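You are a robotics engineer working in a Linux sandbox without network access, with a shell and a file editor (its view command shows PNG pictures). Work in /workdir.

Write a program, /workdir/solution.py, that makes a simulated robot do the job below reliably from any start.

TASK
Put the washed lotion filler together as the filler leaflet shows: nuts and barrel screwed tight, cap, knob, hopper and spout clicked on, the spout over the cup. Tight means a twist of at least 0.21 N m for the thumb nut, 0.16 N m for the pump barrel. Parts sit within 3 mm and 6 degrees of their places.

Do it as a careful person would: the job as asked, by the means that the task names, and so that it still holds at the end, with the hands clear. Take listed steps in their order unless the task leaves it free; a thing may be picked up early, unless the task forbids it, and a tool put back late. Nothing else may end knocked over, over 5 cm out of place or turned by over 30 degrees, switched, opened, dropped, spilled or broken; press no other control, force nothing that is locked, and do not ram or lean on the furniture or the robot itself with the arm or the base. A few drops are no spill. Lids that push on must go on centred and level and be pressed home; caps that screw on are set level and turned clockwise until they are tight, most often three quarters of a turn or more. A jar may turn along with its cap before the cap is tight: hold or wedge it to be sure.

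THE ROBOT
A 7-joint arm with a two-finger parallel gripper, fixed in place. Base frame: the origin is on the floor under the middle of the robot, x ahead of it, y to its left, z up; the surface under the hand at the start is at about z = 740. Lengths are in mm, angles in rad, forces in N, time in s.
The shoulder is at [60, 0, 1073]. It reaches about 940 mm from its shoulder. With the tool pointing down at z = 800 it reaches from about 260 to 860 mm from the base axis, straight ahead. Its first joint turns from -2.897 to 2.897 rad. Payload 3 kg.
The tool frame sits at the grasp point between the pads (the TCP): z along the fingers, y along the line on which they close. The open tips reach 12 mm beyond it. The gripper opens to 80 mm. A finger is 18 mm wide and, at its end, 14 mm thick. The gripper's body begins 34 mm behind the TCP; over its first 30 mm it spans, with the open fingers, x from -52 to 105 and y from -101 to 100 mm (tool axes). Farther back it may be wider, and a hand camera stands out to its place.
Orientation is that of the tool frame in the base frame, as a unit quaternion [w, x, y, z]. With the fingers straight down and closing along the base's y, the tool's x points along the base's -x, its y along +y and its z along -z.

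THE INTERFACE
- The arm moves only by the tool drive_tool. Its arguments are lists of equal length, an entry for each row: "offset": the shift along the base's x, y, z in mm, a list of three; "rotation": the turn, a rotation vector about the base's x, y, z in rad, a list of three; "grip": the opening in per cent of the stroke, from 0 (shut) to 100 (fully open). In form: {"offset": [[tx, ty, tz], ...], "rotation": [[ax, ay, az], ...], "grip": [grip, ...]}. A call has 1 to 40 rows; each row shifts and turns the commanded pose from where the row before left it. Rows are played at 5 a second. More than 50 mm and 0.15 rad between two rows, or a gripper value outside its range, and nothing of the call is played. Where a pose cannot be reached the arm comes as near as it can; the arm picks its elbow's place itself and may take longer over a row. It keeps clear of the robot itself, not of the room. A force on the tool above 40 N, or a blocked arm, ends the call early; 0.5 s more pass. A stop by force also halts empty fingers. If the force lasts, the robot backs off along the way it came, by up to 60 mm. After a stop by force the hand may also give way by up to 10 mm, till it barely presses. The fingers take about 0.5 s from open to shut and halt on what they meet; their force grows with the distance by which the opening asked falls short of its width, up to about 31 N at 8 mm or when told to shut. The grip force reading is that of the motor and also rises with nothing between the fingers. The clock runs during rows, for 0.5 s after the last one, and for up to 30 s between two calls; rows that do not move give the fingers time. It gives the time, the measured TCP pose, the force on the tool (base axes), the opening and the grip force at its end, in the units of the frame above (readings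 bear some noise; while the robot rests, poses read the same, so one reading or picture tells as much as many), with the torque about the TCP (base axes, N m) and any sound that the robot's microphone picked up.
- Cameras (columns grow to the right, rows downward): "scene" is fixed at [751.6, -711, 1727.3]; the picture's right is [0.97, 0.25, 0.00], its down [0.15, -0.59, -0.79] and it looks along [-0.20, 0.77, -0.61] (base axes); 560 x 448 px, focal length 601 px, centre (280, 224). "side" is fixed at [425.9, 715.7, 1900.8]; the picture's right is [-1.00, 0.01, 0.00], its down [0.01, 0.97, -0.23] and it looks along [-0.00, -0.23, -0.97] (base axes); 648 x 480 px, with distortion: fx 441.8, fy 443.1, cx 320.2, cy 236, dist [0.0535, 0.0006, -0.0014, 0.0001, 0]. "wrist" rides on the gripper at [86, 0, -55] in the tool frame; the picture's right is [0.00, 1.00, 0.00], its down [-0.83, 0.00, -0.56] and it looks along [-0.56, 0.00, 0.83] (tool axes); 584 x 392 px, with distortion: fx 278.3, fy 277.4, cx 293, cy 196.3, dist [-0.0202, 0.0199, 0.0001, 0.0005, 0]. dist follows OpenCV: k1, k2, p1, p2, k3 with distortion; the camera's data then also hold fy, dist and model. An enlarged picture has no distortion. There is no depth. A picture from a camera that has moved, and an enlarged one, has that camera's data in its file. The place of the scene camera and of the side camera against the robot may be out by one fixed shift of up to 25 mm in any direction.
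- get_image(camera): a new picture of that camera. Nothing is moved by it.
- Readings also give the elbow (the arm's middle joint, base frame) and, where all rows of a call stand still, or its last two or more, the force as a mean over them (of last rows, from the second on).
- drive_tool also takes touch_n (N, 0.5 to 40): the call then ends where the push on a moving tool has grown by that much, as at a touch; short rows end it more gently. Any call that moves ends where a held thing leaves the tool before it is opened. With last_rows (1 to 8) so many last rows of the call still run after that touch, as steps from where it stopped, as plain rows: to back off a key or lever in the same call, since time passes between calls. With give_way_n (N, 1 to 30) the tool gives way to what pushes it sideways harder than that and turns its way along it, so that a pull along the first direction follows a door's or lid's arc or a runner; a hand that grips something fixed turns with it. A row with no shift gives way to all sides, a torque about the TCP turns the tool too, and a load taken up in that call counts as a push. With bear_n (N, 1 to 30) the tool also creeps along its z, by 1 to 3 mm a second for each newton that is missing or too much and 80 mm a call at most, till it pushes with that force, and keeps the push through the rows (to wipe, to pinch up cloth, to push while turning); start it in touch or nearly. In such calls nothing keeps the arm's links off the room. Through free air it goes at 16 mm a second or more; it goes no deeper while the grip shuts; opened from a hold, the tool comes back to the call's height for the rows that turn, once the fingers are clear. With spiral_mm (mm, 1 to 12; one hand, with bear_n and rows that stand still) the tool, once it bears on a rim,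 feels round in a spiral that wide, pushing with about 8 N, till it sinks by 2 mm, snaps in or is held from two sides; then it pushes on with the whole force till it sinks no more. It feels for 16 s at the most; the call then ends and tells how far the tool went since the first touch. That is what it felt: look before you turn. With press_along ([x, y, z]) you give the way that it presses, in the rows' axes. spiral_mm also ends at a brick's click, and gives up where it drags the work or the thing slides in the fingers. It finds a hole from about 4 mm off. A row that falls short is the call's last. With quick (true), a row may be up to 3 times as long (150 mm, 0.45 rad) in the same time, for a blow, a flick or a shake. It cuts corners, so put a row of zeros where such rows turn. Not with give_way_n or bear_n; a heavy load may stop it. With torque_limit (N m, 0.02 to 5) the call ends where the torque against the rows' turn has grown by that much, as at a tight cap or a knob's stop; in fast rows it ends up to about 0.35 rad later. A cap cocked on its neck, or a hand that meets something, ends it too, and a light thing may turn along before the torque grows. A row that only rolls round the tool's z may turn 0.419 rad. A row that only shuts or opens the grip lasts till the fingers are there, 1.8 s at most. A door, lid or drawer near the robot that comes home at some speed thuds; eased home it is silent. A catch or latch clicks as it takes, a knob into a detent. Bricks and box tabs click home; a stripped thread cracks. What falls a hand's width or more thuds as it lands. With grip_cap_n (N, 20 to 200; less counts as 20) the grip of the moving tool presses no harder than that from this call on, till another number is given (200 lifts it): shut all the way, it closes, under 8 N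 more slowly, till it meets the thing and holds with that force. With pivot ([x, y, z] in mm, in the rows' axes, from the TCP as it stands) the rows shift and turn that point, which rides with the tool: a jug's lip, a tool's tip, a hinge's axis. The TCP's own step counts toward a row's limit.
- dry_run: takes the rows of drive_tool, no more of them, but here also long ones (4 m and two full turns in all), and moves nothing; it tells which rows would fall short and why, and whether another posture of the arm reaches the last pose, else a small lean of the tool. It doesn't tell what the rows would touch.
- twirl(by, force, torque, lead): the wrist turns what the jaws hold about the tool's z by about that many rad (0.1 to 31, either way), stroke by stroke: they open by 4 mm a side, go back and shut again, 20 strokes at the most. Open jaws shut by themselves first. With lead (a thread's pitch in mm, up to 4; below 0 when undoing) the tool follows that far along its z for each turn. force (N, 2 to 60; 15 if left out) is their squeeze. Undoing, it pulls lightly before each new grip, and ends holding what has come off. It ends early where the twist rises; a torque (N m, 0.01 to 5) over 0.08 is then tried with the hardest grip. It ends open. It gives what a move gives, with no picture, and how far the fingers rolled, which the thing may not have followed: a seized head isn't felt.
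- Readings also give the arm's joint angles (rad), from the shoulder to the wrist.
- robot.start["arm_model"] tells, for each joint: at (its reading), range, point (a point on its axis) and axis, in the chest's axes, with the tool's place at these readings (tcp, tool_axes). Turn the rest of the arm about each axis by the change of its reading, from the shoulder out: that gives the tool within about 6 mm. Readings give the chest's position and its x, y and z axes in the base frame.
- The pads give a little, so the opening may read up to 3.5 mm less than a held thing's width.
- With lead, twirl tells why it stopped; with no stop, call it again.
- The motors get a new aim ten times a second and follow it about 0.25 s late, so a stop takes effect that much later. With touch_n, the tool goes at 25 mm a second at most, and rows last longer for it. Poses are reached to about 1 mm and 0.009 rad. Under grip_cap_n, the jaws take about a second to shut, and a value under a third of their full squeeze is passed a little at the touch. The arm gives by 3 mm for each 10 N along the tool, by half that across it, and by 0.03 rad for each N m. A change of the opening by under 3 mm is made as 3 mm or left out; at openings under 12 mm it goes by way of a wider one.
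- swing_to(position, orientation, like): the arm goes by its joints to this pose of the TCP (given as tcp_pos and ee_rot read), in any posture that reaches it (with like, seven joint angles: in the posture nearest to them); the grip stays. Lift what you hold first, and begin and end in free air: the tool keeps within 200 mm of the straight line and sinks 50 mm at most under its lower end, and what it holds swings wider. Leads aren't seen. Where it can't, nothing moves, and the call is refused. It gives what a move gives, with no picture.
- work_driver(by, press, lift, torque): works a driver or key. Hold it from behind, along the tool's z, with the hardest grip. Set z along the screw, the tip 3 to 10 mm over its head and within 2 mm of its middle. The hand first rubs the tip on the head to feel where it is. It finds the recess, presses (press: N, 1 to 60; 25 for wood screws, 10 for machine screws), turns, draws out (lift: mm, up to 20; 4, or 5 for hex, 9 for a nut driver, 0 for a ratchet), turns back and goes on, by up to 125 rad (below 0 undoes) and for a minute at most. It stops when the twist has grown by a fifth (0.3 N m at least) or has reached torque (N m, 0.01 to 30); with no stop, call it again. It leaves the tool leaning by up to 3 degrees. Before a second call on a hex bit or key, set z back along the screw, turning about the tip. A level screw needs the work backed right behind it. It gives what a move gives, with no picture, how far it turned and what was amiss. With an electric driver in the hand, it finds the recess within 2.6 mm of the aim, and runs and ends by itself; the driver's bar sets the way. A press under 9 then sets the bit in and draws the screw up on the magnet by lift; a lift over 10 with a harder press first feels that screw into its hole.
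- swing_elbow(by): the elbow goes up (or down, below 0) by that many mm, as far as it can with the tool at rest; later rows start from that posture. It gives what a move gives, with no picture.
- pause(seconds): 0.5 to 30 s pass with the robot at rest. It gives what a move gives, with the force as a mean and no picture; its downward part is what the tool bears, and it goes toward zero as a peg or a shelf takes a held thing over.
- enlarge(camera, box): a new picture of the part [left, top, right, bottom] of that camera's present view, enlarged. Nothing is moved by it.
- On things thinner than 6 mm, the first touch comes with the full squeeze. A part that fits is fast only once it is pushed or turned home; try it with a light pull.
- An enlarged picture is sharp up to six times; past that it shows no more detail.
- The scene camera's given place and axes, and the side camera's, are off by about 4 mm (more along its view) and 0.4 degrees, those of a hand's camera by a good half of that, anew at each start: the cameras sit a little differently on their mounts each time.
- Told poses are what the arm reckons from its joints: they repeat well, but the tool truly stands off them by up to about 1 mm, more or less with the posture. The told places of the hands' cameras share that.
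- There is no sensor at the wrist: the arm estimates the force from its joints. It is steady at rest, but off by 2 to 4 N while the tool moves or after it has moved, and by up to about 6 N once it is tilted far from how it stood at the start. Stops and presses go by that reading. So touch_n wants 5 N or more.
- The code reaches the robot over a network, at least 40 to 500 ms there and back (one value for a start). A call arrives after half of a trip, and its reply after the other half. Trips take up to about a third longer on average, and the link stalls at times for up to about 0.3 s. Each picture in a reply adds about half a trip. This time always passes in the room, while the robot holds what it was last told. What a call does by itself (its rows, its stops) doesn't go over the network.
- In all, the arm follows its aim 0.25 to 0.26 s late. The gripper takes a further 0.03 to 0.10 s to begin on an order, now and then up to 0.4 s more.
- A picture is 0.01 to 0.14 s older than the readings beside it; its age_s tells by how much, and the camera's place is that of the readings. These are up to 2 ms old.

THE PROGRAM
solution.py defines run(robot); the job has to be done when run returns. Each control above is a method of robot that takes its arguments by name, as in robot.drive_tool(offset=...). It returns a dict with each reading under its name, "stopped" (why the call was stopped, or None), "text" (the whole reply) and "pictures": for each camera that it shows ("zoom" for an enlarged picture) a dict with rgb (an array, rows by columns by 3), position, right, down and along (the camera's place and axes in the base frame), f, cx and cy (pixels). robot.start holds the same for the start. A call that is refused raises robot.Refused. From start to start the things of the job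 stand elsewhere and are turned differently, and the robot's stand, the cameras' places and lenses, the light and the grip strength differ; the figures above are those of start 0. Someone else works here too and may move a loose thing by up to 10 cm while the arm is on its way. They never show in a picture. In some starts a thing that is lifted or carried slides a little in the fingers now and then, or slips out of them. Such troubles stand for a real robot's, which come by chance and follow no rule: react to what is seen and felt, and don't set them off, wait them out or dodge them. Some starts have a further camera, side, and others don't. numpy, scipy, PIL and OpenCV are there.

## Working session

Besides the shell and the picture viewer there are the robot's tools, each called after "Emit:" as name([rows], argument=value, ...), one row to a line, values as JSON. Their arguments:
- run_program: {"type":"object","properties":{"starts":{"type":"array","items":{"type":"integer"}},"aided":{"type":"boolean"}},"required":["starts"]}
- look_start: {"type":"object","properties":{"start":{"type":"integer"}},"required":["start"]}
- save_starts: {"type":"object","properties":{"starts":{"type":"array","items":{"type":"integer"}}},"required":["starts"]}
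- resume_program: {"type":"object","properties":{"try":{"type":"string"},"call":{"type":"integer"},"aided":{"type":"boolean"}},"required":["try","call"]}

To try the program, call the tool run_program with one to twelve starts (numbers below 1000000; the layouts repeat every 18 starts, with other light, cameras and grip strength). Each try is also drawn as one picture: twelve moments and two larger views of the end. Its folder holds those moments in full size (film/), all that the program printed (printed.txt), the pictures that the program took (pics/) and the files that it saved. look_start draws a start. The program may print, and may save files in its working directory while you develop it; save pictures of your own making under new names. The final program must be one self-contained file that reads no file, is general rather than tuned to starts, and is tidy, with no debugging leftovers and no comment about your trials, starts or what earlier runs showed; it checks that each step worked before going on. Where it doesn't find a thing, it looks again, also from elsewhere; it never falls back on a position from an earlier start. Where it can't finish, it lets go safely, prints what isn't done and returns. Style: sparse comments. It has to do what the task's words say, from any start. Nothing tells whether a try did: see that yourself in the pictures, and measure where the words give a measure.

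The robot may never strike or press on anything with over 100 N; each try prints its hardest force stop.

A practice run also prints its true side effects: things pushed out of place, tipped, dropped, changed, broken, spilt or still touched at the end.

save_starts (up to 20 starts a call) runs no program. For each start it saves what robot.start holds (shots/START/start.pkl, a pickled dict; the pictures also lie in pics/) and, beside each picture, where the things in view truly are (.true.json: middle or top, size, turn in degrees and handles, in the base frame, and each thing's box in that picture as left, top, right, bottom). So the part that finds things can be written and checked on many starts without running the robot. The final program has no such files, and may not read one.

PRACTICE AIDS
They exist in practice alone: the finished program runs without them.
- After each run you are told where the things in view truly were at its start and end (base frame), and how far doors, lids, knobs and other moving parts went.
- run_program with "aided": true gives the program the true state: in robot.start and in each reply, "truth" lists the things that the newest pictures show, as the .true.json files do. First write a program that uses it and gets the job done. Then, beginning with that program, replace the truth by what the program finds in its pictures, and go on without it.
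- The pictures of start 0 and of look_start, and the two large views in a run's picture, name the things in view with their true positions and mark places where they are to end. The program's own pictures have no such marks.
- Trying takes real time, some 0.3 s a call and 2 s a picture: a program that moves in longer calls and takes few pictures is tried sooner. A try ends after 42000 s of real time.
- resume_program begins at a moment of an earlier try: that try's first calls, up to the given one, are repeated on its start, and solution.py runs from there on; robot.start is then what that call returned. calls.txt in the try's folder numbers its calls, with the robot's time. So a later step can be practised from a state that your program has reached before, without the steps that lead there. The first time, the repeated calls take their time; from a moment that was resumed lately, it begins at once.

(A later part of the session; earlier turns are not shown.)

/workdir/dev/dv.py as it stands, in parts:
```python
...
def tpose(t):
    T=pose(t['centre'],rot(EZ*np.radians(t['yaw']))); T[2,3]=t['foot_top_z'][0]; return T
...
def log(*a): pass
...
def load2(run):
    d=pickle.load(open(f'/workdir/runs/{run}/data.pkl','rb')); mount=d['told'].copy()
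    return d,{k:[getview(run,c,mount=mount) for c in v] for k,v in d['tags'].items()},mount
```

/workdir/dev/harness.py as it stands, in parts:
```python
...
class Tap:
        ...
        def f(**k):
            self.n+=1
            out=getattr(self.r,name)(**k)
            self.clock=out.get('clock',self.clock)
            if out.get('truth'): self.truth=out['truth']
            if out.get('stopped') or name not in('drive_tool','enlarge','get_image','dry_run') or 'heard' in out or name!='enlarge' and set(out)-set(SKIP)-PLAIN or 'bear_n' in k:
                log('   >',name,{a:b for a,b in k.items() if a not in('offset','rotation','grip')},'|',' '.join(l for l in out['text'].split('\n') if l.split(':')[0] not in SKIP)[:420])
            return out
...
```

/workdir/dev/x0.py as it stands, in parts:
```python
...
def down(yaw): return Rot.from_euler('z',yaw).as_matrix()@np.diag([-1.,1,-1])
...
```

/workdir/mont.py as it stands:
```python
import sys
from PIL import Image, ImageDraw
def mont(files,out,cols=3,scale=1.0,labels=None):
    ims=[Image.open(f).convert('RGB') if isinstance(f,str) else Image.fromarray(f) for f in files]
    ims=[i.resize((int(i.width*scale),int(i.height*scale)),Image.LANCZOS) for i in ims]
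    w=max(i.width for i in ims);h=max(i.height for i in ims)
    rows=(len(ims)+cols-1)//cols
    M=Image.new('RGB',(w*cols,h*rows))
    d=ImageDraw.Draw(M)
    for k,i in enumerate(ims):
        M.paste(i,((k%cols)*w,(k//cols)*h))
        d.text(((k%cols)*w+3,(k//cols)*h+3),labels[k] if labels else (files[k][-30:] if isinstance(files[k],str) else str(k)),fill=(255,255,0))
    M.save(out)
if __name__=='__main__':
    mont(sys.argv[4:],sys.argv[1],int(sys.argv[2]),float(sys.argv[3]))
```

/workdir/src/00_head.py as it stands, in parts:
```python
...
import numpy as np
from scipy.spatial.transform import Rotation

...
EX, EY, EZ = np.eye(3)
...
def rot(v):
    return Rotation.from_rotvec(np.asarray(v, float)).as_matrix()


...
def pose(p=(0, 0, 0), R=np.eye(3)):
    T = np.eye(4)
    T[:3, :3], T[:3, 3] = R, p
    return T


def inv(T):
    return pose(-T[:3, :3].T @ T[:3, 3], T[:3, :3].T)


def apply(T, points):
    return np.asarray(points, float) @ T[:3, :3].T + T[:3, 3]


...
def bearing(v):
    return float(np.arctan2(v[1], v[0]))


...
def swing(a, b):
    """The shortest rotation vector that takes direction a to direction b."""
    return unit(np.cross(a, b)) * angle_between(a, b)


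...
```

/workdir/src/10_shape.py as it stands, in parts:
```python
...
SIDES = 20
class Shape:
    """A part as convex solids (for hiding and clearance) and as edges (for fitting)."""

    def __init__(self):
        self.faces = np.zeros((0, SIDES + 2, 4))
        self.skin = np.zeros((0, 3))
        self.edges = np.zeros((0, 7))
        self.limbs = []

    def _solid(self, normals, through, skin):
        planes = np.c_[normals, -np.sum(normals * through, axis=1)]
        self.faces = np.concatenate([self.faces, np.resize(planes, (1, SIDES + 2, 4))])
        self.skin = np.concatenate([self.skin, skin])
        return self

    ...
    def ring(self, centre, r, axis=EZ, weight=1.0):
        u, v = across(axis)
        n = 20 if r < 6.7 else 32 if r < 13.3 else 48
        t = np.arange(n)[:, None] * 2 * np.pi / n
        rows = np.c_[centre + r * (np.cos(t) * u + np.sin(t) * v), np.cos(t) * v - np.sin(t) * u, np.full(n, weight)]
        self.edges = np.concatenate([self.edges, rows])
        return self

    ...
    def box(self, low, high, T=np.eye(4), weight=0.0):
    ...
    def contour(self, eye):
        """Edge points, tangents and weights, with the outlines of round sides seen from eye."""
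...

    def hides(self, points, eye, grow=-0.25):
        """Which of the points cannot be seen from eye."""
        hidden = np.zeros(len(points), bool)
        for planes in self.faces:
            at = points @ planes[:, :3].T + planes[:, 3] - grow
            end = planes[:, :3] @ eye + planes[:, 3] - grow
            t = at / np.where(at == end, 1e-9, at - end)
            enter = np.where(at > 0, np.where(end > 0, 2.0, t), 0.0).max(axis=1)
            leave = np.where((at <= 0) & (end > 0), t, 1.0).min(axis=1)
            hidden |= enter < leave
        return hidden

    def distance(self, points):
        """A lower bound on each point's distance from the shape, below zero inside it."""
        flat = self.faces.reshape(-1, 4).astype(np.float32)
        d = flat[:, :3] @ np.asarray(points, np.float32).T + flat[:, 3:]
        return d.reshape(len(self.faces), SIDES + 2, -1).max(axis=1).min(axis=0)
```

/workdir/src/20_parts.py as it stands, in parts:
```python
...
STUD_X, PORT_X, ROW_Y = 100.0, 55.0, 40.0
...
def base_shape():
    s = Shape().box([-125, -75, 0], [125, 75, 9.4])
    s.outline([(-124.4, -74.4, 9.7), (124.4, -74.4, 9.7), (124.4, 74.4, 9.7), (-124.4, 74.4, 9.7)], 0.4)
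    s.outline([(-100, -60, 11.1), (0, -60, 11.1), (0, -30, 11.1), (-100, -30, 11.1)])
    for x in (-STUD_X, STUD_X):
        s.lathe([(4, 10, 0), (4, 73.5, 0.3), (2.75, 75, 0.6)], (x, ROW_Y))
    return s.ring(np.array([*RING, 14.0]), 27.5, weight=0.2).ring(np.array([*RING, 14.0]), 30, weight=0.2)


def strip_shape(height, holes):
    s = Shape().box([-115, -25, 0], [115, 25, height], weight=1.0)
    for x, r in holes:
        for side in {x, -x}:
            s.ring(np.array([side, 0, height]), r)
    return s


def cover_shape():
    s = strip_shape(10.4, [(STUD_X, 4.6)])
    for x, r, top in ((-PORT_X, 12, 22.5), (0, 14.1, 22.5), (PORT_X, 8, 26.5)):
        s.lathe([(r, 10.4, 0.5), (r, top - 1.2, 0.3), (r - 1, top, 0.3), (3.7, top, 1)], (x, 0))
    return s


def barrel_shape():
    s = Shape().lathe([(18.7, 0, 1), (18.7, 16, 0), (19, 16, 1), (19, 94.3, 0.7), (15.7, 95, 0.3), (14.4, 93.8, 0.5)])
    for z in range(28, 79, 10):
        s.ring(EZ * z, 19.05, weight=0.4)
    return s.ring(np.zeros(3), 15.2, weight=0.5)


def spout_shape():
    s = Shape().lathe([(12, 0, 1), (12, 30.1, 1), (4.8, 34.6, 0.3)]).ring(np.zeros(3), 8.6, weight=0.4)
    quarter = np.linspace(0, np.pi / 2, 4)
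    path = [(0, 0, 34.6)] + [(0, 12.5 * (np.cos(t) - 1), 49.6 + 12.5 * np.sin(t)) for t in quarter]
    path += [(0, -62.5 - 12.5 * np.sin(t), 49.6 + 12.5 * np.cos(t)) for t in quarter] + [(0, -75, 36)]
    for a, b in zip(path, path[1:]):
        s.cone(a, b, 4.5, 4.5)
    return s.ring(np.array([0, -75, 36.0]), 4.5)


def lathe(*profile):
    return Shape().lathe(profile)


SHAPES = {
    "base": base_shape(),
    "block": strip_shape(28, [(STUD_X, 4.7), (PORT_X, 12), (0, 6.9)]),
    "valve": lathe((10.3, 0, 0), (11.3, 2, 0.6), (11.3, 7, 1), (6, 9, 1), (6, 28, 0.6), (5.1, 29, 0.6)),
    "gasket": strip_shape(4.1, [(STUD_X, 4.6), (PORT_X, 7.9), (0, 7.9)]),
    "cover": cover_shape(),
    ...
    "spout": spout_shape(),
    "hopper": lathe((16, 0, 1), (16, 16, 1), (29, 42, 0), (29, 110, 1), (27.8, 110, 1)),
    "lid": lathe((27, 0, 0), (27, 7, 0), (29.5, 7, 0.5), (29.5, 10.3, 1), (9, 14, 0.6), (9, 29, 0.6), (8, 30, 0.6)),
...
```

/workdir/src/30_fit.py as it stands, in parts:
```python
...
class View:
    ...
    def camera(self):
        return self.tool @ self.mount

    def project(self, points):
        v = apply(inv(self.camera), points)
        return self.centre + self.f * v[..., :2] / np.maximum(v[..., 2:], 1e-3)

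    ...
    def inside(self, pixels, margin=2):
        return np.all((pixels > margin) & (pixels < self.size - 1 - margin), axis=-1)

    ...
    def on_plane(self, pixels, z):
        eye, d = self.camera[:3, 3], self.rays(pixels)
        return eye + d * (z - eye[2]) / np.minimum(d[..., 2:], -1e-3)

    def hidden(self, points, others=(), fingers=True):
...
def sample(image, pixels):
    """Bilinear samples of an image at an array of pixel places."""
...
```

```bash
cd /workdir && cat > /tmp/a.py <<'E'
exec(open('/workdir/dev/dv.py').read())
d,V,m=load2('024_start35')
mont([v.rgb for v in V['survey']],'/tmp/f.png',4,0.75)
print(V['survey'][0].rgb.shape,V['survey'][0].f)
for t in d['truth']: print(t)
E
python3 /tmp/a.py
```

```text
(391, 584, 3) 423.6
{'name': 'filler base', 'centre': [306.0, 524.0, 777.0], 'size': [250.0, 150.0, 75.0], 'yaw': -132.0, 'tilt': 0, 'foot_top_z': [740.0, 815.0]}
{'name': 'valve block', 'centre': [240.0, 812.0, 759.0], 'size': [230.0, 50.0, 28.0], 'yaw': -57.0, 'tilt': 0, 'foot_top_z': [745.0, 773.0]}
{'name': 'check valve', 'centre': [-28.0, 768.0, 759.0], 'size': [23.0, 23.0, 29.0], 'yaw': -23.0, 'tilt': 0, 'foot_top_z': [745.0, 774.0]}
{'name': 'check valve', 'centre': [28.0, 716.0, 759.0], 'size': [23.0, 23.0, 29.0], 'yaw': -57.0, 'tilt': 0, 'foot_top_z': [745.0, 774.0]}
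{'name': 'gasket', 'centre': [109.0, 728.0, 755.0], 'size': [230.0, 50.0, 4.0], 'yaw': -57.0, 'tilt': 0, 'foot_top_z': [753.0, 757.0]}
{'name': 'port cover', 'centre': [174.0, 770.0, 766.0], 'size': [230.0, 50.0, 26.0], 'yaw': -57.0, 'tilt': 0, 'foot_top_z': [753.0, 779.0]}
{'name': 'piston', 'centre': [538.0, 329.0, 812.0], 'size': [28.0, 28.0, 135.0], 'yaw': -45.0, 'tilt': 0, 'foot_top_z': [745.0, 880.0]}
{'name': 'dose collar', 'centre': [564.0, 223.0, 753.0], 'size': [24.0, 24.0, 16.0], 'yaw': -33.0, 'tilt': 0, 'foot_top_z': [745.0, 761.0]}
{'name': 'drip cup', 'centre': [395.0, 316.0, 756.0], 'size': [52.0, 52.0, 22.0], 'yaw': -45.0, 'tilt': 0, 'foot_top_z': [745.0, 767.0]}
{'name': 'hopper lid', 'centre': [458.0, 371.0, 760.0], 'size': [59.0, 59.0, 30.0], 'yaw': 127.0, 'tilt': 0, 'foot_top_z': [745.0, 775.0]}
{'name': 'thumb nut', 'centre': [65.0, 659.0, 753.0], 'size': [30.0, 30.0, 17.0], 'yaw': -57.0, 'tilt': 0, 'foot_top_z': [745.0, 762.0]}
{'name': 'thumb nut', 'centre': [67.0, 606.0, 753.0], 'size': [30.0, 30.0, 17.0], 'yaw': 31.0, 'tilt': 0, 'foot_top_z': [745.0, 762.0]}
{'name': 'pump barrel', 'centre': [615.0, 372.0, 764.0], 'size': [38.0, 38.0, 95.0], 'yaw': -143.0, 'tilt': 90, 'foot_top_z': [745.0, 783.0]}
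{'name': 'barrel cap', 'centre': [473.0, 238.0, 754.0], 'size': [45.0, 45.0, 18.0], 'yaw': 24.0, 'tilt': 0, 'foot_top_z': [745.0, 763.0]}
{'name': 'plunger knob', 'centre': [525.0, 186.0, 758.0], 'size': [32.0, 32.0, 27.0], 'yaw': -45.0, 'tilt': 0, 'foot_top_z': [745.0, 772.0]}
{'name': 'spout', 'centre': [687.0, 283.0, 752.0], 'size': [24.0, 93.0, 68.0], 'yaw': -144.0, 'tilt': 86, 'foot_top_z': [735.0, 770.0]}
```

View /tmp/f.png

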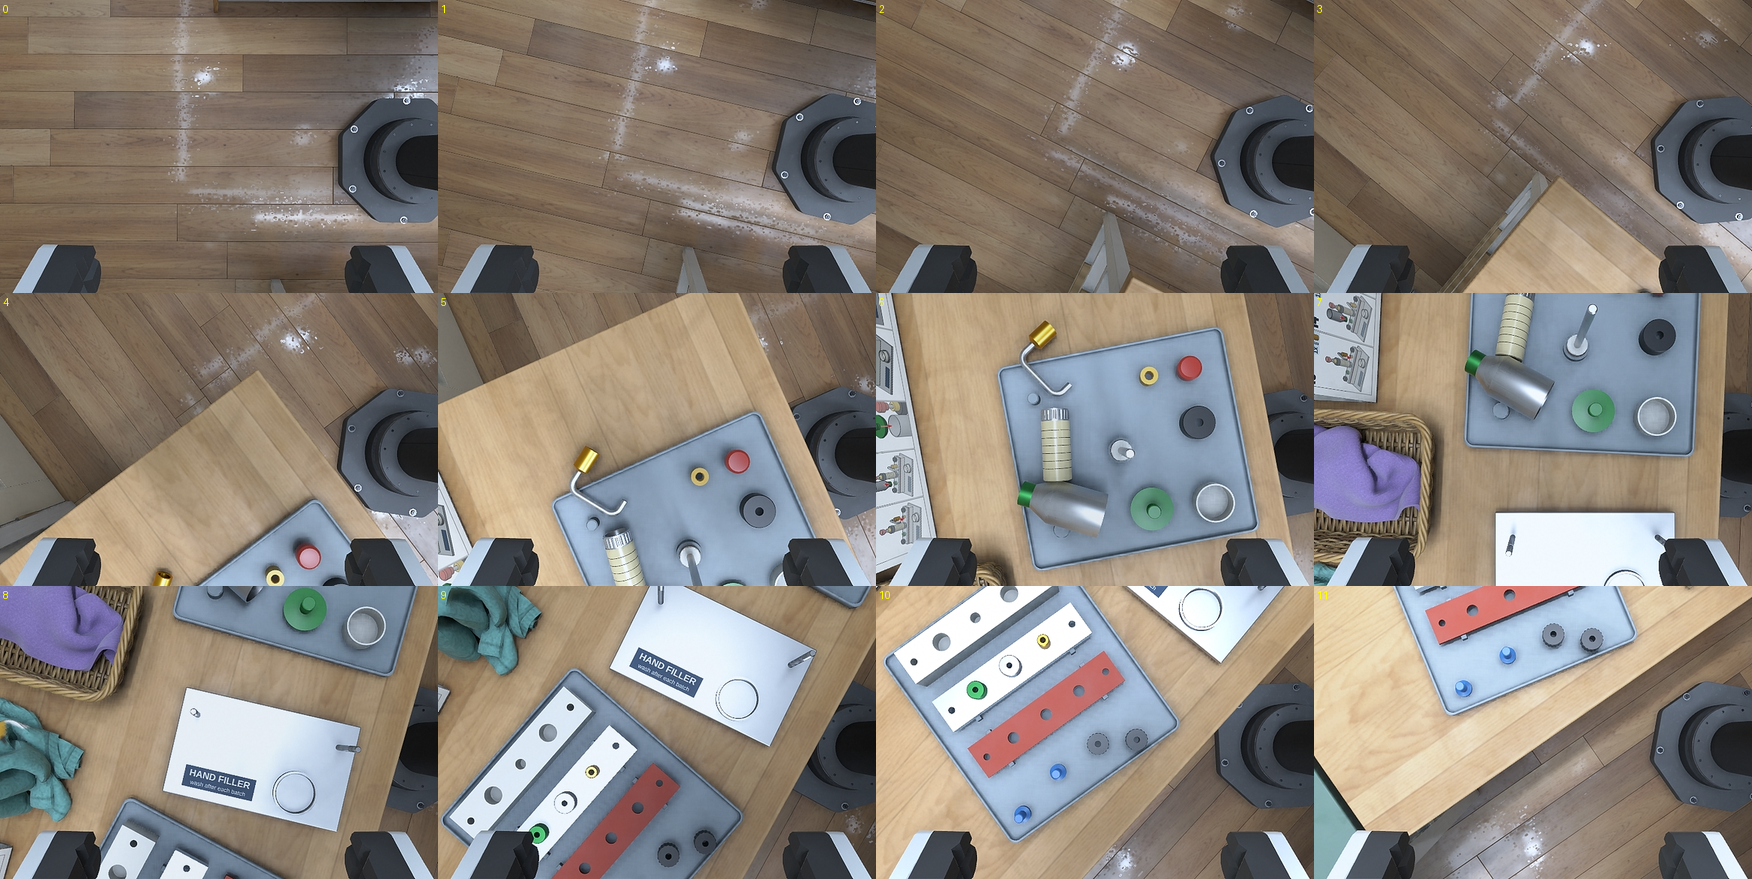

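```bash
cd /workdir && cat >> dev/dv.py <<'E'
RUNS=sorted(os.path.basename(os.path.dirname(f)) for f in glob.glob('/workdir/runs/02[2-4]_*/data.pkl'))
NAMES={'filler base':'base','valve block':'block','check valve':'valve','port cover':'cover','thumb nut':'nut','pump barrel':'barrel','barrel cap':'cap','dose collar':'collar','plunger knob':'knob','drip cup':'cup','hopper lid':'lid'}
E
cat > /tmp/a.py <<'E'
exec(open('/workdir/dev/dv.py').read())
PR={'valve':[(0,0,29)],'gasket':[(28,10,4),(-28,-10,4)],'knob':[(0,0,27)],'lid':[(18,0,12),(-18,0,12)],'cover':[(-55,7,22.5),(-55,-7,22.5)],'block':[(28,10,28),(-28,-10,28)],'collar':[(9,0,16),(-9,0,16)],'nut':[(9,0,17),(-9,0,17)],'cap':[(14,0,18),(-14,0,18)],'cup':[(0,0,1)],'base':[(-95,-57,11),(-5,-57,11)],'piston':[(10,0,19),(-10,0,19)]}
out={}
for run in RUNS:
    d,V,m=load2(run)
    for t in d['truth']:
        n=NAMES.get(t['name'],t['name']); T=tpose(t)
        sets=[(n,apply(T,PR[n]))] if n in PR else []
        if n=='barrel' and t['tilt']>45: sets=[(n,np.array([t['centre']])+EZ*19)]
        if n=='piston': sets+=[('tray',apply(T,[(25,0,0),(0,-30,0)]))]
        if n=='base': sets+=[('plate',apply(T,[(0,0,11),(-50,10,11)])),('wood',apply(T,[(0,90,0),(0,-90,0)]))]
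        for n,P in sets:
            for v in V['survey']:
                for p in P[~v.hidden(P)]:
                    out.setdefault(n,[]).append((run,sample(v.light,v.project(p[None]))[0]))
import matplotlib
E
python3 - <<'E'
src=open('/tmp/a.py').read().replace('import matplotlib','')
exec(src)
for n,L in out.items():
    c=np.array([l[1] for l in L]); g=c**(1/2.4)
    a=np.log(g[:,0]/g[:,1]); b=np.log(g[:,2]/g[:,1]); 
    print(f'{n:7s} n={len(L):3d} r/g',np.percentile(a,[2,10,50,90,98]),'b/g',np.percentile(b,[2,10,50,90,98]),'max',np.percentile(g.max(1),[2,10,50,90,98]))
for run in RUNS:
    s=''
    for n in('tray','block','wood','barrel','collar','cap'):
        c=[l[1] for l in out[n] if l[0]==run]
        if c: s+=f' {n} '+str((np.median(c,0)**(1/2.4)*269-14).astype(int))
    print(run,s)
ims=[]
for run in RUNS:
    d,V,m=load2(run); p=[t for t in d['truth'] if t['name']=='piston'][0]['centre']
    v=min(V['survey'],key=lambda v:np.linalg.norm(v.camera[:2,3]-p[:2])); ims.append(v.rgb)
mont(ims,'/tmp/f.png',4,0.8,RUNS)
E
```

```text
base    n= 72 r/g [-0.24 -0.23 -0.14 -0.03 -0.01] b/g [0.03 0.06 0.19 0.25 0.28] max [0.39 0.41 0.48 0.65 0.78]
plate   n= 72 r/g [-0.08 -0.05 -0.01  0.02  0.03] b/g [-0.01 -0.01  0.    0.05  0.06] max [0.79 0.86 0.95 1.   1.  ]
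wood    n= 72 r/g [0.1  0.12 0.17 0.21 0.24] b/g [-0.31 -0.29 -0.23 -0.18 -0.16] max [0.55 0.57 0.66 0.79 0.85]
block   n= 48 r/g [-0.06 -0.05 -0.    0.02  0.04] b/g [-0.04 -0.03 -0.    0.03  0.05] max [0.78 0.88 0.93 1.   1.  ]
valve   n= 53 r/g [-0.39 -0.37 -0.27 -0.2  -0.16] b/g [0.1  0.17 0.28 0.38 0.4 ] max [0.57 0.63 0.84 1.   1.  ]
gasket  n= 65 r/g [0.55 0.56 0.61 0.65 0.67] b/g [-0.17 -0.14 -0.09 -0.04 -0.03] max [0.49 0.56 0.72 0.87 0.91]
cover   n= 45 r/g [-0.76 -0.74 -0.66 -0.43 -0.05] b/g [-0.55 -0.53 -0.44 -0.27  0.  ] max [0.39 0.68 0.85 0.97 1.  ]
piston  n= 67 r/g [-0.1  -0.08 -0.03  0.01  0.03] b/g [-0.04 -0.03  0.02  0.07  0.1 ] max [0.4  0.46 0.69 0.85 0.89]
tray    n= 74 r/g [-0.14 -0.13 -0.09 -0.04 -0.01] b/g [0.01 0.02 0.07 0.12 0.14] max [0.41 0.48 0.63 0.73 0.81]
collar  n= 67 r/g [0.02 0.06 0.11 0.17 0.19] b/g [-0.62 -0.55 -0.39 -0.21 -0.14] max [0.57 0.59 0.81 0.91 0.95]
cup     n= 39 r/g [-0.07 -0.07 -0.01  0.01  0.04] b/g [-0.04 -0.03  0.01  0.06  0.07] max [0.63 0.65 0.75 0.83 0.87]
lid     n= 72 r/g [-0.64 -0.58 -0.37 -0.26 -0.23] b/g [-0.44 -0.38 -0.24 -0.13 -0.09] max [0.45 0.49 0.6  0.68 0.71]
nut     n=142 r/g [-0.09 -0.09 -0.03  0.02  0.04] b/g [-0.01  0.01  0.05  0.11  0.12] max [0.21 0.25 0.39 0.58 0.64]
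barrel  n= 27 r/g [-0.02 -0.01  0.01  0.06  0.06] b/g [-0.21 -0.19 -0.11 -0.07 -0.05] max [0.65 0.73 0.8  0.92 0.98]
cap     n= 74 r/g [-0.09 -0.09 -0.04  0.    0.02] b/g [0.01 0.02 0.06 0.11 0.12] max [0.25 0.27 0.38 0.52 0.58]
knob    n= 34 r/g [0.21 0.26 0.49 0.82 0.91] b/g [-0.15 -0.09  0.01  0.06  0.08] max [0.59 0.66 0.74 0.84 0.9 ]
022_start19  tray [122 131 141] block [220 219 218] wood [159 131 104] barrel [188 180 156] collar [202 173 107] cap [77 79 84]
022_start27  tray [130 138 149] block [229 224 224] wood [178 145 113] barrel [250 240 210] collar [203 178 113] cap [100 101 106]
023_start18  tray [118 123 131] block [209 201 196] wood [139 106  77] collar [145 122  85] cap [68 67 70]
023_start20  tray [137 156 169] block [238 252 253] wood [173 149 112] barrel [209 212 180] collar [214 196 134] cap [ 86  95 101]
023_start21  tray [144 152 156] block [251 250 242] wood [165 135  97] barrel [216 203 164] collar [213 181 103] cap [88 88 89]
023_start23  tray [128 149 165] block [233 247 253] wood [159 138 107] barrel [189 193 170] collar [216 197 114] cap [75 83 91]
023_start24  tray [135 143 147] block [236 234 225] wood [170 136  96] barrel [195 184 146] collar [204 172 110] cap [68 70 71]
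023_start26  tray [154 163 171] block [228 229 227] wood [181 147 113] barrel [227 224 211] collar [236 208 128] cap [ 97  97 101]
023_start30  tray [117 133 149] block [219 227 235] wood [150 129 102] barrel [183 184 166] collar [170 156 101] cap [66 71 81]
023_start33  tray [124 138 158] block [254 254 254] wood [199 169 136] barrel [199 197 184] collar [231 201 125] cap [66 70 79]
024_start31  tray [108 121 137] block [212 219 228] wood [142 119  97] barrel [181 179 161] collar [169 154 119] cap [66 71 80]
024_start35  tray [125 145 168] block [238 244 250] wood [159 141 117] barrel [195 198 177] collar [148 138 100] cap [74 82 94]
```

View /tmp/f.png

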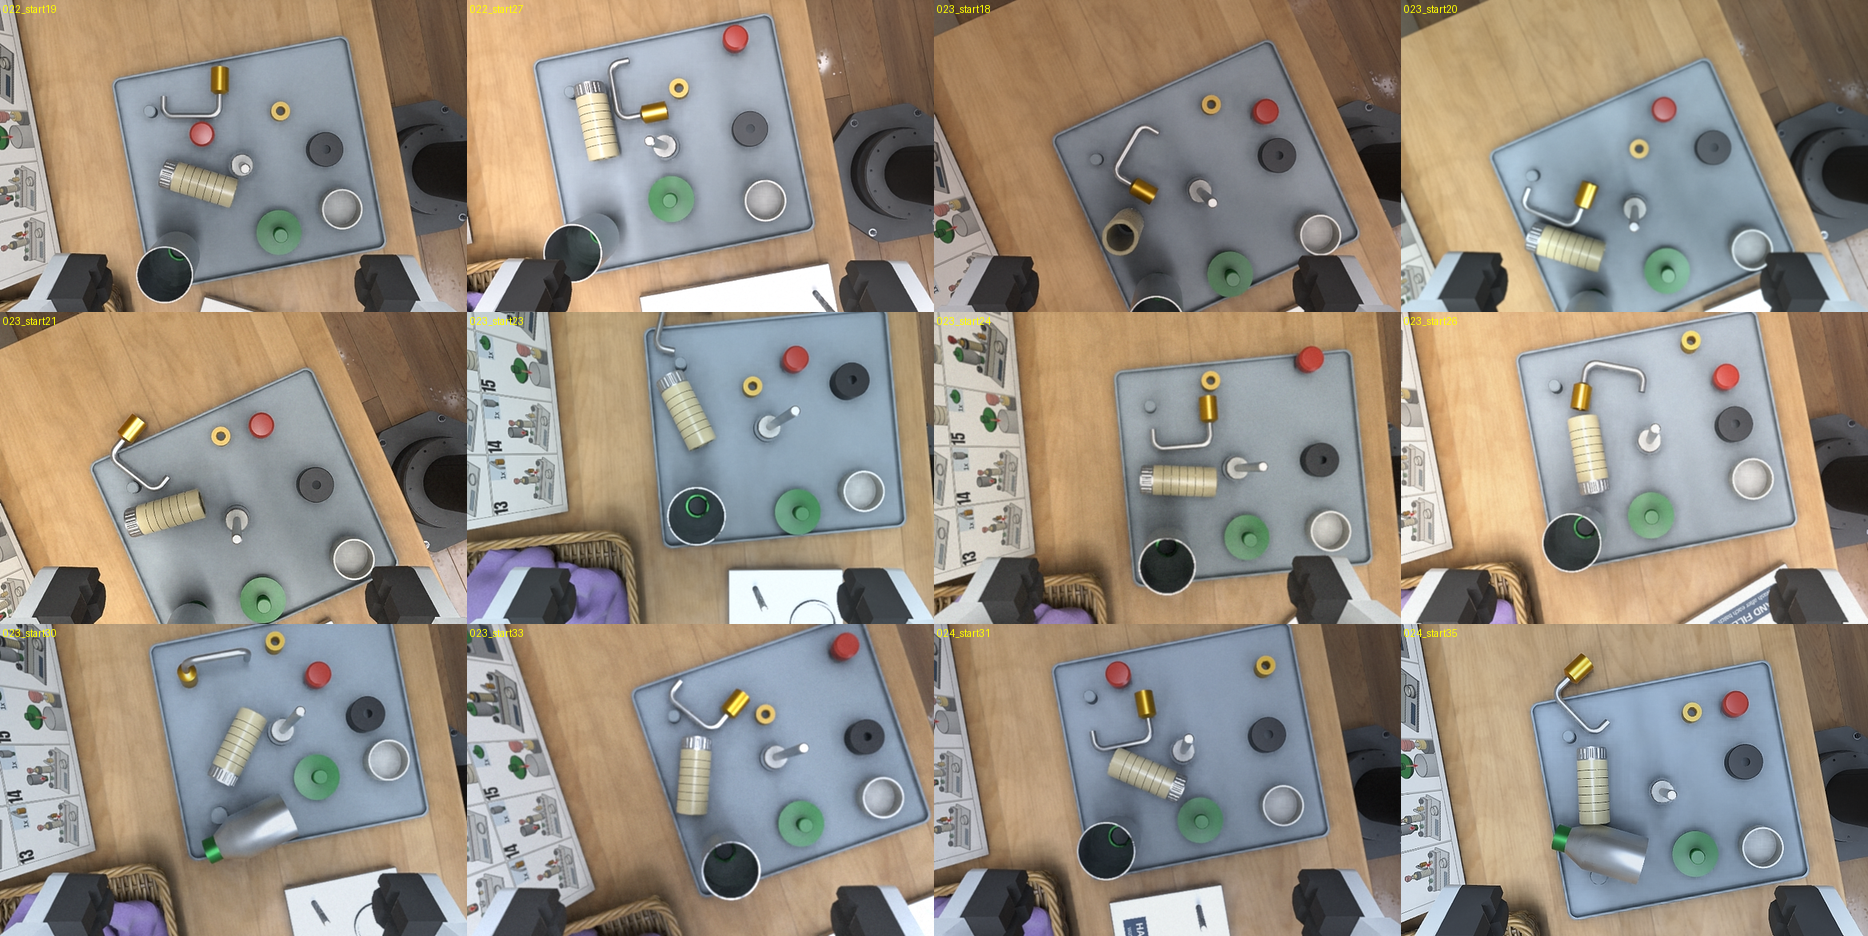

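```bash
cd /workdir && python3 - <<'E'
import re
p='src/10_shape.py'; s=open(p).read()
s=s.replace('''    def __init__(self):
        self.faces = np.zeros((0, SIDES + 2, 4))
''','''    def __init__(self, tint="grey"):
        self.tint, self.tints = tint, []
        self.faces = np.zeros((0, SIDES + 2, 4))
''')
s=s.replace('''    def _solid(self, normals, through, skin):
''','''    def paint(self, tint):
        self.tint = tint
        return self

    def _solid(self, normals, through, skin):
        self.tints.append(self.tint)
''')
old=s[s.index('    def hides(self'):s.index('    def distance(self')]
new='''    def crossings(self, points, eye, grow=-0.25):
        """For each solid, the share of each point's way to eye at which it leaves the solid, or 0."""
        shares = np.zeros((len(self.faces), len(points)))
        for k, planes in enumerate(self.faces):
            at = points @ planes[:, :3].T + planes[:, 3] - grow
            end = planes[:, :3] @ eye + planes[:, 3] - grow
            t = at / np.where(at == end, 1e-9, at - end)
            enter = np.where(at > 0, np.where(end > 0, 2.0, t), 0.0).max(axis=1)
            leave = np.where((at <= 0) & (end > 0), t, 1.0).min(axis=1)
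            shares[k] = leave * (enter < leave)
        return shares

    def hides(self, points, eye, grow=-0.25):
        return self.crossings(points, eye, grow).any(axis=0)

    def resting(self, down):
        """The pose in which the shape settles on the plane z = 0 when that side of it is down."""
        hull = ConvexHull(self.skin).equations
        middle = self.skin.mean(axis=0)
        facet = hull[np.argmax(hull[:, :3] @ down / -(hull[:, :3] @ middle + hull[:, 3]))]
        R = rot(swing(facet[:3], -EZ) if facet[2] < 0.999 else EX * np.pi)
        return pose(-EZ * facet[3], R)

'''
s=s.replace(old,new); open(p,'w').write(s)
p='src/00_head.py'; s=open(p).read()
s=s.replace('from scipy.spatial.transform','from scipy.spatial import ConvexHull\nfrom scipy.spatial.transform'); open(p,'w').write(s)
p='src/20_parts.py'; s=open(p).read()
s=s.replace('''    s = Shape().box([-125, -75, 0], [125, 75, 9.4])
''','''    s = Shape("white").box([-125, -75, 0], [125, 75, 9.4])
''')
s=s.replace('''def strip_shape(height, holes):
    s = Shape().box''','''def strip_shape(tint, height, holes):
    s = Shape(tint).box''')
s=s.replace('''    s = strip_shape(10.4, [(STUD_X, 4.6)])
    for x, r, top in ((-PORT_X, 12, 22.5), (0, 14.1, 22.5), (PORT_X, 8, 26.5)):
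        s.lathe(''','''    s = strip_shape("white", 10.4, [(STUD_X, 4.6)])
    for tint, x, r, top in (("green", -PORT_X, 12, 22.5), ("grey", 0, 14.1, 22.5), ("gold", PORT_X, 8, 26.5)):
        s.paint(tint).lathe(''')
s=s.replace('''    s = Shape().lathe([(18.7, 0, 1), (18.7, 16, 0), (19, 16, 1), (19, 94.3, 0.7), (15.7, 95, 0.3), (14.4, 93.8, 0.5)])
''','''    s = Shape().lathe([(18.7, 0, 1), (18.7, 16, 0)])
    s.paint("cream").lathe([(19, 16, 1), (19, 94.3, 0.7), (15.7, 95, 0.3), (14.4, 93.8, 0.5)])
''')
s=s.replace('''    s = Shape().lathe([(12, 0, 1), (12, 30.1, 1), (4.8, 34.6, 0.3)]).ring(np.zeros(3), 8.6, weight=0.4)
''','''    s = Shape("gold").lathe([(12, 0, 1), (12, 30.1, 1), (4.8, 34.6, 0.3)])
    s.ring(np.zeros(3), 8.6, weight=0.4).paint("grey")
''')
s=s.replace('''def lathe(*profile):
    return Shape().lathe(profile)''','''def lathe(tint, *profile):
    return Shape(tint).lathe(profile)''')
for k,t in dict(block='white',gasket='red').items(): s=s.replace(f'"{k}": strip_shape(',f'"{k}": strip_shape("{t}", ')
for k,t in dict(valve='blue',nut='black',piston='grey',cap='black',collar='gold',knob='red',cup='grey',lid='green',peg='grey').items(): s=s.replace(f'"{k}": lathe(',f'"{k}": lathe("{t}", ')
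s=s.replace('''lathe((16, 0, 1), (16, 16, 1), (29, 42, 0), (29, 110, 1), (27.8, 110, 1)),''','''lathe("green", (16, 0, 1), (16, 16, 0)).paint("grey").lathe([(16, 16, 1), (29, 42, 0), (29, 110, 1), (27.8, 110, 1)]),''')
open(p,'w').write(s)
E
cat > src/35_find.py <<'E'
# ---------------------------------------------------------------- finding parts anywhere in a picture

# Ranges of log(red / green), log(blue / green) and brightness.
TINTS = {"grey": ((-0.13, 0.06), (-0.08, 0.15), (0.0, 1.0)), "white": ((-0.1, 0.06), (-0.07, 0.09), (0.7, 1.0)),
         "black": ((-0.13, 0.06), (-0.04, 0.16), (0.0, 0.55)), "cream": ((-0.05, 0.09), (-0.25, -0.04), (0.45, 1.0)),
         "gold": ((0.0, 0.3), (-2.0, -0.2), (0.3, 1.0)), "red": ((0.28, 2.0), (-0.22, 0.15), (0.3, 1.0)),
         "green": ((-2.0, -0.2), (-2.0, -0.07), (0.2, 1.0)), "blue": ((-2.0, -0.18), (0.15, 2.0), (0.4, 1.0))}


class Features:
    """A picture as edge pixels, a field of edge directions (angles doubled), and colours."""

    def __init__(self, view):
        self.view = view
        shade = view.light ** (1 / 2.4)
        self.colour = np.dstack([np.log(shade[..., [0, 2]] / shade[..., 1:2]), shade.max(axis=2)])
        gx, gy = (cv2.Sobel(np.log(shade + 0.15), cv2.CV_32F, *order) / 8 for order in ((1, 0), (0, 1)))
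        field = np.dstack([(gx * gx - gy * gy).sum(axis=2), 2 * (gx * gy).sum(axis=2)])
        size = np.linalg.norm(field, axis=2, keepdims=True)
        self.field = cv2.GaussianBlur(field / (size + 0.02 ** 2), (0, 0), 1.0)
        gentle = cv2.GaussianBlur(field / np.sqrt(size + 1e-9), (0, 0), 2.5)
        ys, xs = np.nonzero(cv2.Canny(np.int16(gx * 2000), np.int16(gy * 2000), 16, 30))
        self.pixels = np.c_[xs, ys].astype(float)
        normal = np.arctan2(gentle[ys, xs, 1], gentle[ys, xs, 0]) / 2
        self.along = np.c_[-np.sin(normal), np.cos(normal)]


class Pattern:
    """What a part looks like from above when it rests in a certain way."""

    def __init__(self, shape, rest, spins):
        self.rest = rest
        skin = apply(rest, shape.skin)
        eye = apply(inv(rest), skin.mean(axis=0) + EZ * 500)
        rows = shape.contour(eye)
        rows = rows[~shape.hides(rows[:, :3], eye)]
        points, along = apply(rest, rows[:, :3]), rows[:, 3:6] @ rest[:3, :3].T
        total = np.cumsum(rows[:, 6] * (np.abs(along[:, 2]) < 0.7))
        chosen = np.searchsorted(total, (np.arange(80) + 0.5) / 80 * total[-1])
        self.points, self.yaws = points[chosen], np.arctan2(along[chosen, 1], along[chosen, 0])
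        strong = np.flatnonzero(rows[chosen, 6] >= 0.9 * rows[chosen, 6].max())
        self.anchors = strong[np.linspace(0, len(strong) - 1, 3 if spins else 9).astype(int)]
        ground = np.random.default_rng(0).uniform(skin.min(axis=0), skin.max(axis=0), (1500, 3)) * [1, 1, 0] - EZ
        shares = shape.crossings(apply(inv(rest), ground), eye, -2.0)
        spots = ground + shares.max(axis=0)[:, None] * (apply(rest, eye) - ground)
        tints = np.where(shares.any(axis=0), np.array(shape.tints)[shares.argmax(axis=0)], "")
        groups = [np.resize(np.flatnonzero(tints == tint), 6) for tint in sorted(set(tints) - {""})]
        self.spots = spots[np.concatenate(groups)]
        self.ranges = np.array([TINTS[tint] for tint in tints[np.concatenate(groups)]])

    @staticmethod
    def laid(points, places, yaws):
        c, s = np.cos(yaws)[:, None], np.sin(yaws)[:, None]
        x, y, z = points.T
        return places[:, None] + np.stack([c * x - s * y, s * x + c * y, z + 0 * c], -1)

    def tinted(self, features, places, yaws):
        """How well the colours agree with the part laid at each place and yaw, from 0 to 1."""
        colour = sample(features.colour, features.view.project(self.laid(self.spots, places, yaws)))
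        beyond = np.maximum(self.ranges[..., 0] - colour, colour - self.ranges[..., 1]) / [0.1, 0.1, 0.2]
        return np.clip(1 - beyond.max(axis=2), 0, 1).reshape(len(places), -1, 6).mean(axis=2).prod(axis=1)

    def proposals(self, features, floor):
        """Rows of score, place and yaw: each edge pixel proposes the part with one of its edges there."""
        view, found = features.view, []
        for k in self.anchors:
            z = floor + self.points[k, 2]
            on = view.on_plane(features.pixels, z)
            way = view.on_plane(features.pixels + features.along, z) - on
            yaws = np.arctan2(way[:, 1], way[:, 0]) - self.yaws[k]
            on, yaws = np.vstack([on, on]), np.r_[yaws, yaws + np.pi]
            places = self.laid(-self.points[k:k + 1], on, yaws)[:, 0]
            tinted = self.tinted(features, places, yaws)
            found.append(np.c_[tinted, places, yaws][tinted > 0.3])
        found = np.vstack(found)
        points = self.laid(self.points, found[:, 1:4], found[:, 4])
        pixels, angles = view.project(points), found[:, 4:] + self.yaws
        way = view.project(points + np.stack([np.cos(angles), np.sin(angles), 0 * angles], -1)) - pixels
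        doubled = 2 * np.arctan2(way[..., 1], way[..., 0])
        field = sample(features.field, pixels)
        agree = -(field[..., 0] * np.cos(doubled) + field[..., 1] * np.sin(doubled)) * view.inside(pixels)
        found[:, 0] = agree.mean(axis=1) * (0.5 + 0.5 * found[:, 0])
        return found
E
cat > /tmp/a.py <<'E'
exec(open('/workdir/dev/dv.py').read())
import time
REST={k:[('up',np.eye(4))] for k in SHAPES}
for k in('barrel','hopper','spout'): REST[k].append(('x',SHAPES[k].resting(EX)))
REST['spout'].append(('-x',SHAPES['spout'].resting(-EX)))
for run in sys.argv[1:]:
    d,V,m=load2(run); t=time.time(); F=[Features(v) for v in V['survey']]; print(run,'feat',time.time()-t,[len(f.pixels) for f in F])
    for k,sh in SHAPES.items():
        for nm,rest in REST[k]:
            t=time.time(); P=Pattern(sh,rest,nm=='up' and k not in('base','block','gasket','cover','spout'))
            rows=np.vstack([P.proposals(f,{'base':740,'gasket':753,'cover':753}.get(k,745)) for f in F]); n=len(rows)
            rows=rows[np.argsort(-rows[:,0])]; out=[]
            tr=np.array([t['centre'] for t in d['truth'] if NAMES.get(t['name'],t['name'])==k]+[[0,0,0]])
            for j in range(4):
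                if not len(rows): break
                r=rows[0]; T=pose(r[1:4],rot(EZ*r[4]))@rest; c=apply(T,(sh.skin.min(0)+sh.skin.max(0))/2)
                out.append(f'{r[0]:.2f}({np.linalg.norm(tr[:,:2]-c[:2],axis=1).min():.0f})')
                rows=rows[np.linalg.norm(rows[:,1:3]-r[1:3],axis=1)>12]
            print(f'{k:7s}{nm:3s} n={n:6d} {time.time()-t:.1f}s',*out)
E
python3 /tmp/a.py 024_start35 023_start20
```

```text
024_start35 feat 0.4330604076385498 [46002, 46406, 49262, 50249, 43194, 35267, 31332, 32006, 34839, 32101, 34107, 38300]Traceback (most recent call last):
  File "/tmp/a.py", line 11, in <module>
    rows=np.vstack([P.proposals(f,{'base':740,'gasket':753,'cover':753}.get(k,745)) for f in F]); n=len(rows)
                    ~~~~~~~~~~~^^^^^^^^^^^^^^^^^^^^^^^^^^^^^^^^^^^^^^^^^^^^^^^^^^^^
  File "/workdir/src/35_find.py", line 80, in proposals
    field = sample(features.field, pixels)
  File "/workdir/src/30_fit.py", line 60, in sample
    out = cv2.remap(image, grid, None, cv2.INTER_LINEAR, borderMode=cv2.BORDER_REPLICATE)
cv2.error: OpenCV(4.12.0) /io/opencv/modules/imgproc/src/imgwarp.cpp:1713: error: (-215:Assertion failed) dst.cols < SHRT_MAX && dst.rows < SHRT_MAX && src.cols < SHRT_MAX && src.rows < SHRT_MAX in function 'remap'
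```

```bash
cd /workdir && python3 - <<'E'
p='src/35_find.py'; s=open(p).read()
s=s.replace('16, 30))','36, 60))')
s=s[:s.index('    def tinted(')]+'''    def tinted(self, features, rows):
        """How well the colours agree with the part laid at each row's place and yaw, from 0 to 1."""
        colour = sample(features.colour, features.view.project(self.laid(self.spots, rows)))
        beyond = np.maximum(self.ranges[..., 0] - colour, colour - self.ranges[..., 1]) / [0.1, 0.1, 0.2]
        return np.clip(1 - beyond.max(axis=2), 0, 1).reshape(len(rows), -1, 6).mean(axis=2).prod(axis=1)

    def edged(self, features, rows, every=1):
        """How well the edges agree, likewise."""
        view, points = features.view, self.points[::every]
        pixels = view.project(self.laid(points, rows))
        way = view.project(self.laid(points + self.along[::every], rows)) - pixels
        doubled = 2 * np.arctan2(way[..., 1], way[..., 0])
        field = sample(features.field, pixels)
        return -np.mean((field[..., 0] * np.cos(doubled) + field[..., 1] * np.sin(doubled)) * view.inside(pixels), axis=1)

    def proposals(self, features, floor):
        """Rows of place, yaw and score: each edge pixel proposes the part with one of its edges there."""
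        view, found = features.view, []
        for k in self.anchors:
            on, beside = (view.on_plane(features.pixels + d, floor + self.points[k, 2]) for d in (0, features.along))
            yaws = np.arctan2(*(beside - on).T[1::-1]) - bearing(self.along[k])
            rows = np.c_[np.vstack([on, on]), np.r_[yaws, yaws + np.pi]]
            rows[:, :3] = self.laid(-self.points[k:k + 1], rows)[:, 0]
            found.append(rows[np.argsort(-self.edged(features, rows, 7))[:600]])
        rows = np.vstack(found)
        return np.c_[rows, self.edged(features, rows) * (0.3 + 0.7 * self.tinted(features, rows))]
'''
s=s.replace('''    def laid(points, places, yaws):
        c, s = np.cos(yaws)[:, None], np.sin(yaws)[:, None]
        x, y, z = points.T
        return places[:, None] +''','''    def laid(points, rows):
        c, s = np.cos(rows[:, 3:4]), np.sin(rows[:, 3:4])
        x, y, z = points.T
        return rows[:, None, :3] +''')
s=s.replace("self.points, self.yaws = points[chosen], np.arctan2(along[chosen, 1], along[chosen, 0])","self.points, self.along = points[chosen], along[chosen]")
open(p,'w').write(s)
s=open('/tmp/a.py').read()
s=s.replace('-rows[:,0]','-rows[:,4]').replace('r[1:4],rot(EZ*r[4])','r[:3],rot(EZ*r[3])').replace('{r[0]:.2f}','{r[4]:.2f}').replace('rows[:,1:3]-r[1:3]','rows[:,:2]-r[:2]')
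open('/tmp/a.py','w').write(s)
E
python3 /tmp/a.py 024_start35 023_start20
```

```text
024_start35 feat 0.40264272689819336 [21412, 21777, 24543, 24620, 20870, 16554, 17184, 20018, 20072, 18888, 18600, 18183]
base   up  n= 64800 10.1s 0.75(5) 0.41(8) 0.40(18) 0.37(20)
block  up  n= 64800 10.1s 0.88(3) 0.62(84) 0.34(98) 0.31(86)
valve  up  n= 21600 3.5s 0.68(3) 0.62(2) 0.29(749) 0.27(569)
gasket up  n= 64800 10.1s 0.90(4) 0.38(58) 0.36(53) 0.33(15)
cover  up  n= 64800 10.3s 0.79(3) 0.16(107) 0.16(82) 0.12(78)
nut    up  n= 21600 3.2s 0.74(4) 0.65(3) 0.40(604) 0.34(489)
barrel up  n= 21600 3.3s 0.32(438) 0.31(435) 0.28(280) 0.26(470)
barrel x   n= 64800 9.7s 0.62(4) 0.43(22) 0.43(375) 0.42(367)
piston up  n= 21600 3.3s 0.69(4) 0.48(546) 0.47(570) 0.45(578)
cap    up  n= 21600 3.3s 0.83(5) 0.44(547) 0.43(586) 0.36(482)
collar up  n= 21600 3.0s 0.89(4) 0.49(616) 0.38(151) 0.30(469)
knob   up  n= 21600 3.0s 0.90(5) 0.38(10) 0.35(582) 0.35(579)
cup    up  n= 21600 3.1s 0.92(4) 0.80(108) 0.77(242) 0.70(9)
spout  up  n= 64800 9.7s 0.60(170) 0.58(238) 0.58(221) 0.57(250)
spout  x   n= 64800 10.4s 0.34(331) 0.33(795) 0.31(168) 0.29(576)
spout  -x  n= 64800 10.3s 0.62(4) 0.44(8) 0.34(101) 0.31(798)
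hopper up  n= 21600 3.4s 0.54(443) 0.54(444) 0.53(445) 0.53(444)
hopper x   n= 64800 10.5s 0.64(706) 0.43(785) 0.37(707) 0.34(525)
lid    up  n= 21600 3.1s 0.80(5) 0.32(546) 0.16(372) 0.16(88)
peg    up  n= 21600 3.1s 0.84(692) 0.83(734) 0.79(776) 0.68(603)
023_start20 feat 0.3451566696166992 [14362, 14336, 16335, 14438, 12826, 13149, 16027, 16229, 14587, 15030, 15420, 14576]
base   up  n= 64800 6.5s 0.76(3) 0.42(10) 0.36(311) 0.36(16)
block  up  n= 64800 6.3s 0.90(2) 0.60(81) 0.34(25) 0.34(88)
valve  up  n= 21600 2.0s 0.84(2) 0.70(3) 0.27(657) 0.25(572)
gasket up  n= 64800 6.2s 0.89(1) 0.39(56) 0.37(56) 0.33(20)
cover  up  n= 64800 6.3s 0.74(4) 0.17(111) 0.15(78) 0.15(77)
nut    up  n= 21600 2.1s 0.78(2) 0.77(2) 0.44(463) 0.44(416)
barrel up  n= 21600 2.1s 0.54(222) 0.49(212) 0.38(207) 0.32(739)
barrel x   n= 64800 6.4s 0.61(2) 0.41(16) 0.40(361) 0.40(612)
piston up  n= 21600 2.1s 0.74(2) 0.55(469) 0.51(71) 0.51(565)
cap    up  n= 21600 2.1s 0.79(3) 0.45(569) 0.39(669) 0.38(14)
collar up  n= 21600 2.0s 0.92(1) 0.50(621) 0.41(81) 0.33(428)
knob   up  n= 21600 2.1s 0.94(2) 0.46(14) 0.36(599) 0.35(717)
cup    up  n= 21600 2.0s 0.91(5) 0.88(131) 0.76(136) 0.72(11)
spout  up  n= 64800 6.0s 0.57(632) 0.57(613) 0.57(182) 0.56(643)
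spout  x   n= 64800 5.9s 0.67(2) 0.36(279) 0.34(277) 0.33(546)
spout  -x  n= 64800 6.0s 0.37(72) 0.33(166) 0.32(380) 0.31(370)
hopper up  n= 21600 2.0s 0.78(728) 0.59(535) 0.57(446) 0.56(446)
hopper x   n= 64800 6.0s 0.37(564) 0.37(562) 0.36(733) 0.32(688)
lid    up  n= 21600 2.0s 0.81(3) 0.40(104) 0.34(570) 0.25(441)
peg    up  n= 21600 1.9s 0.88(699) 0.88(640) 0.85(668) 0.69(657)
```

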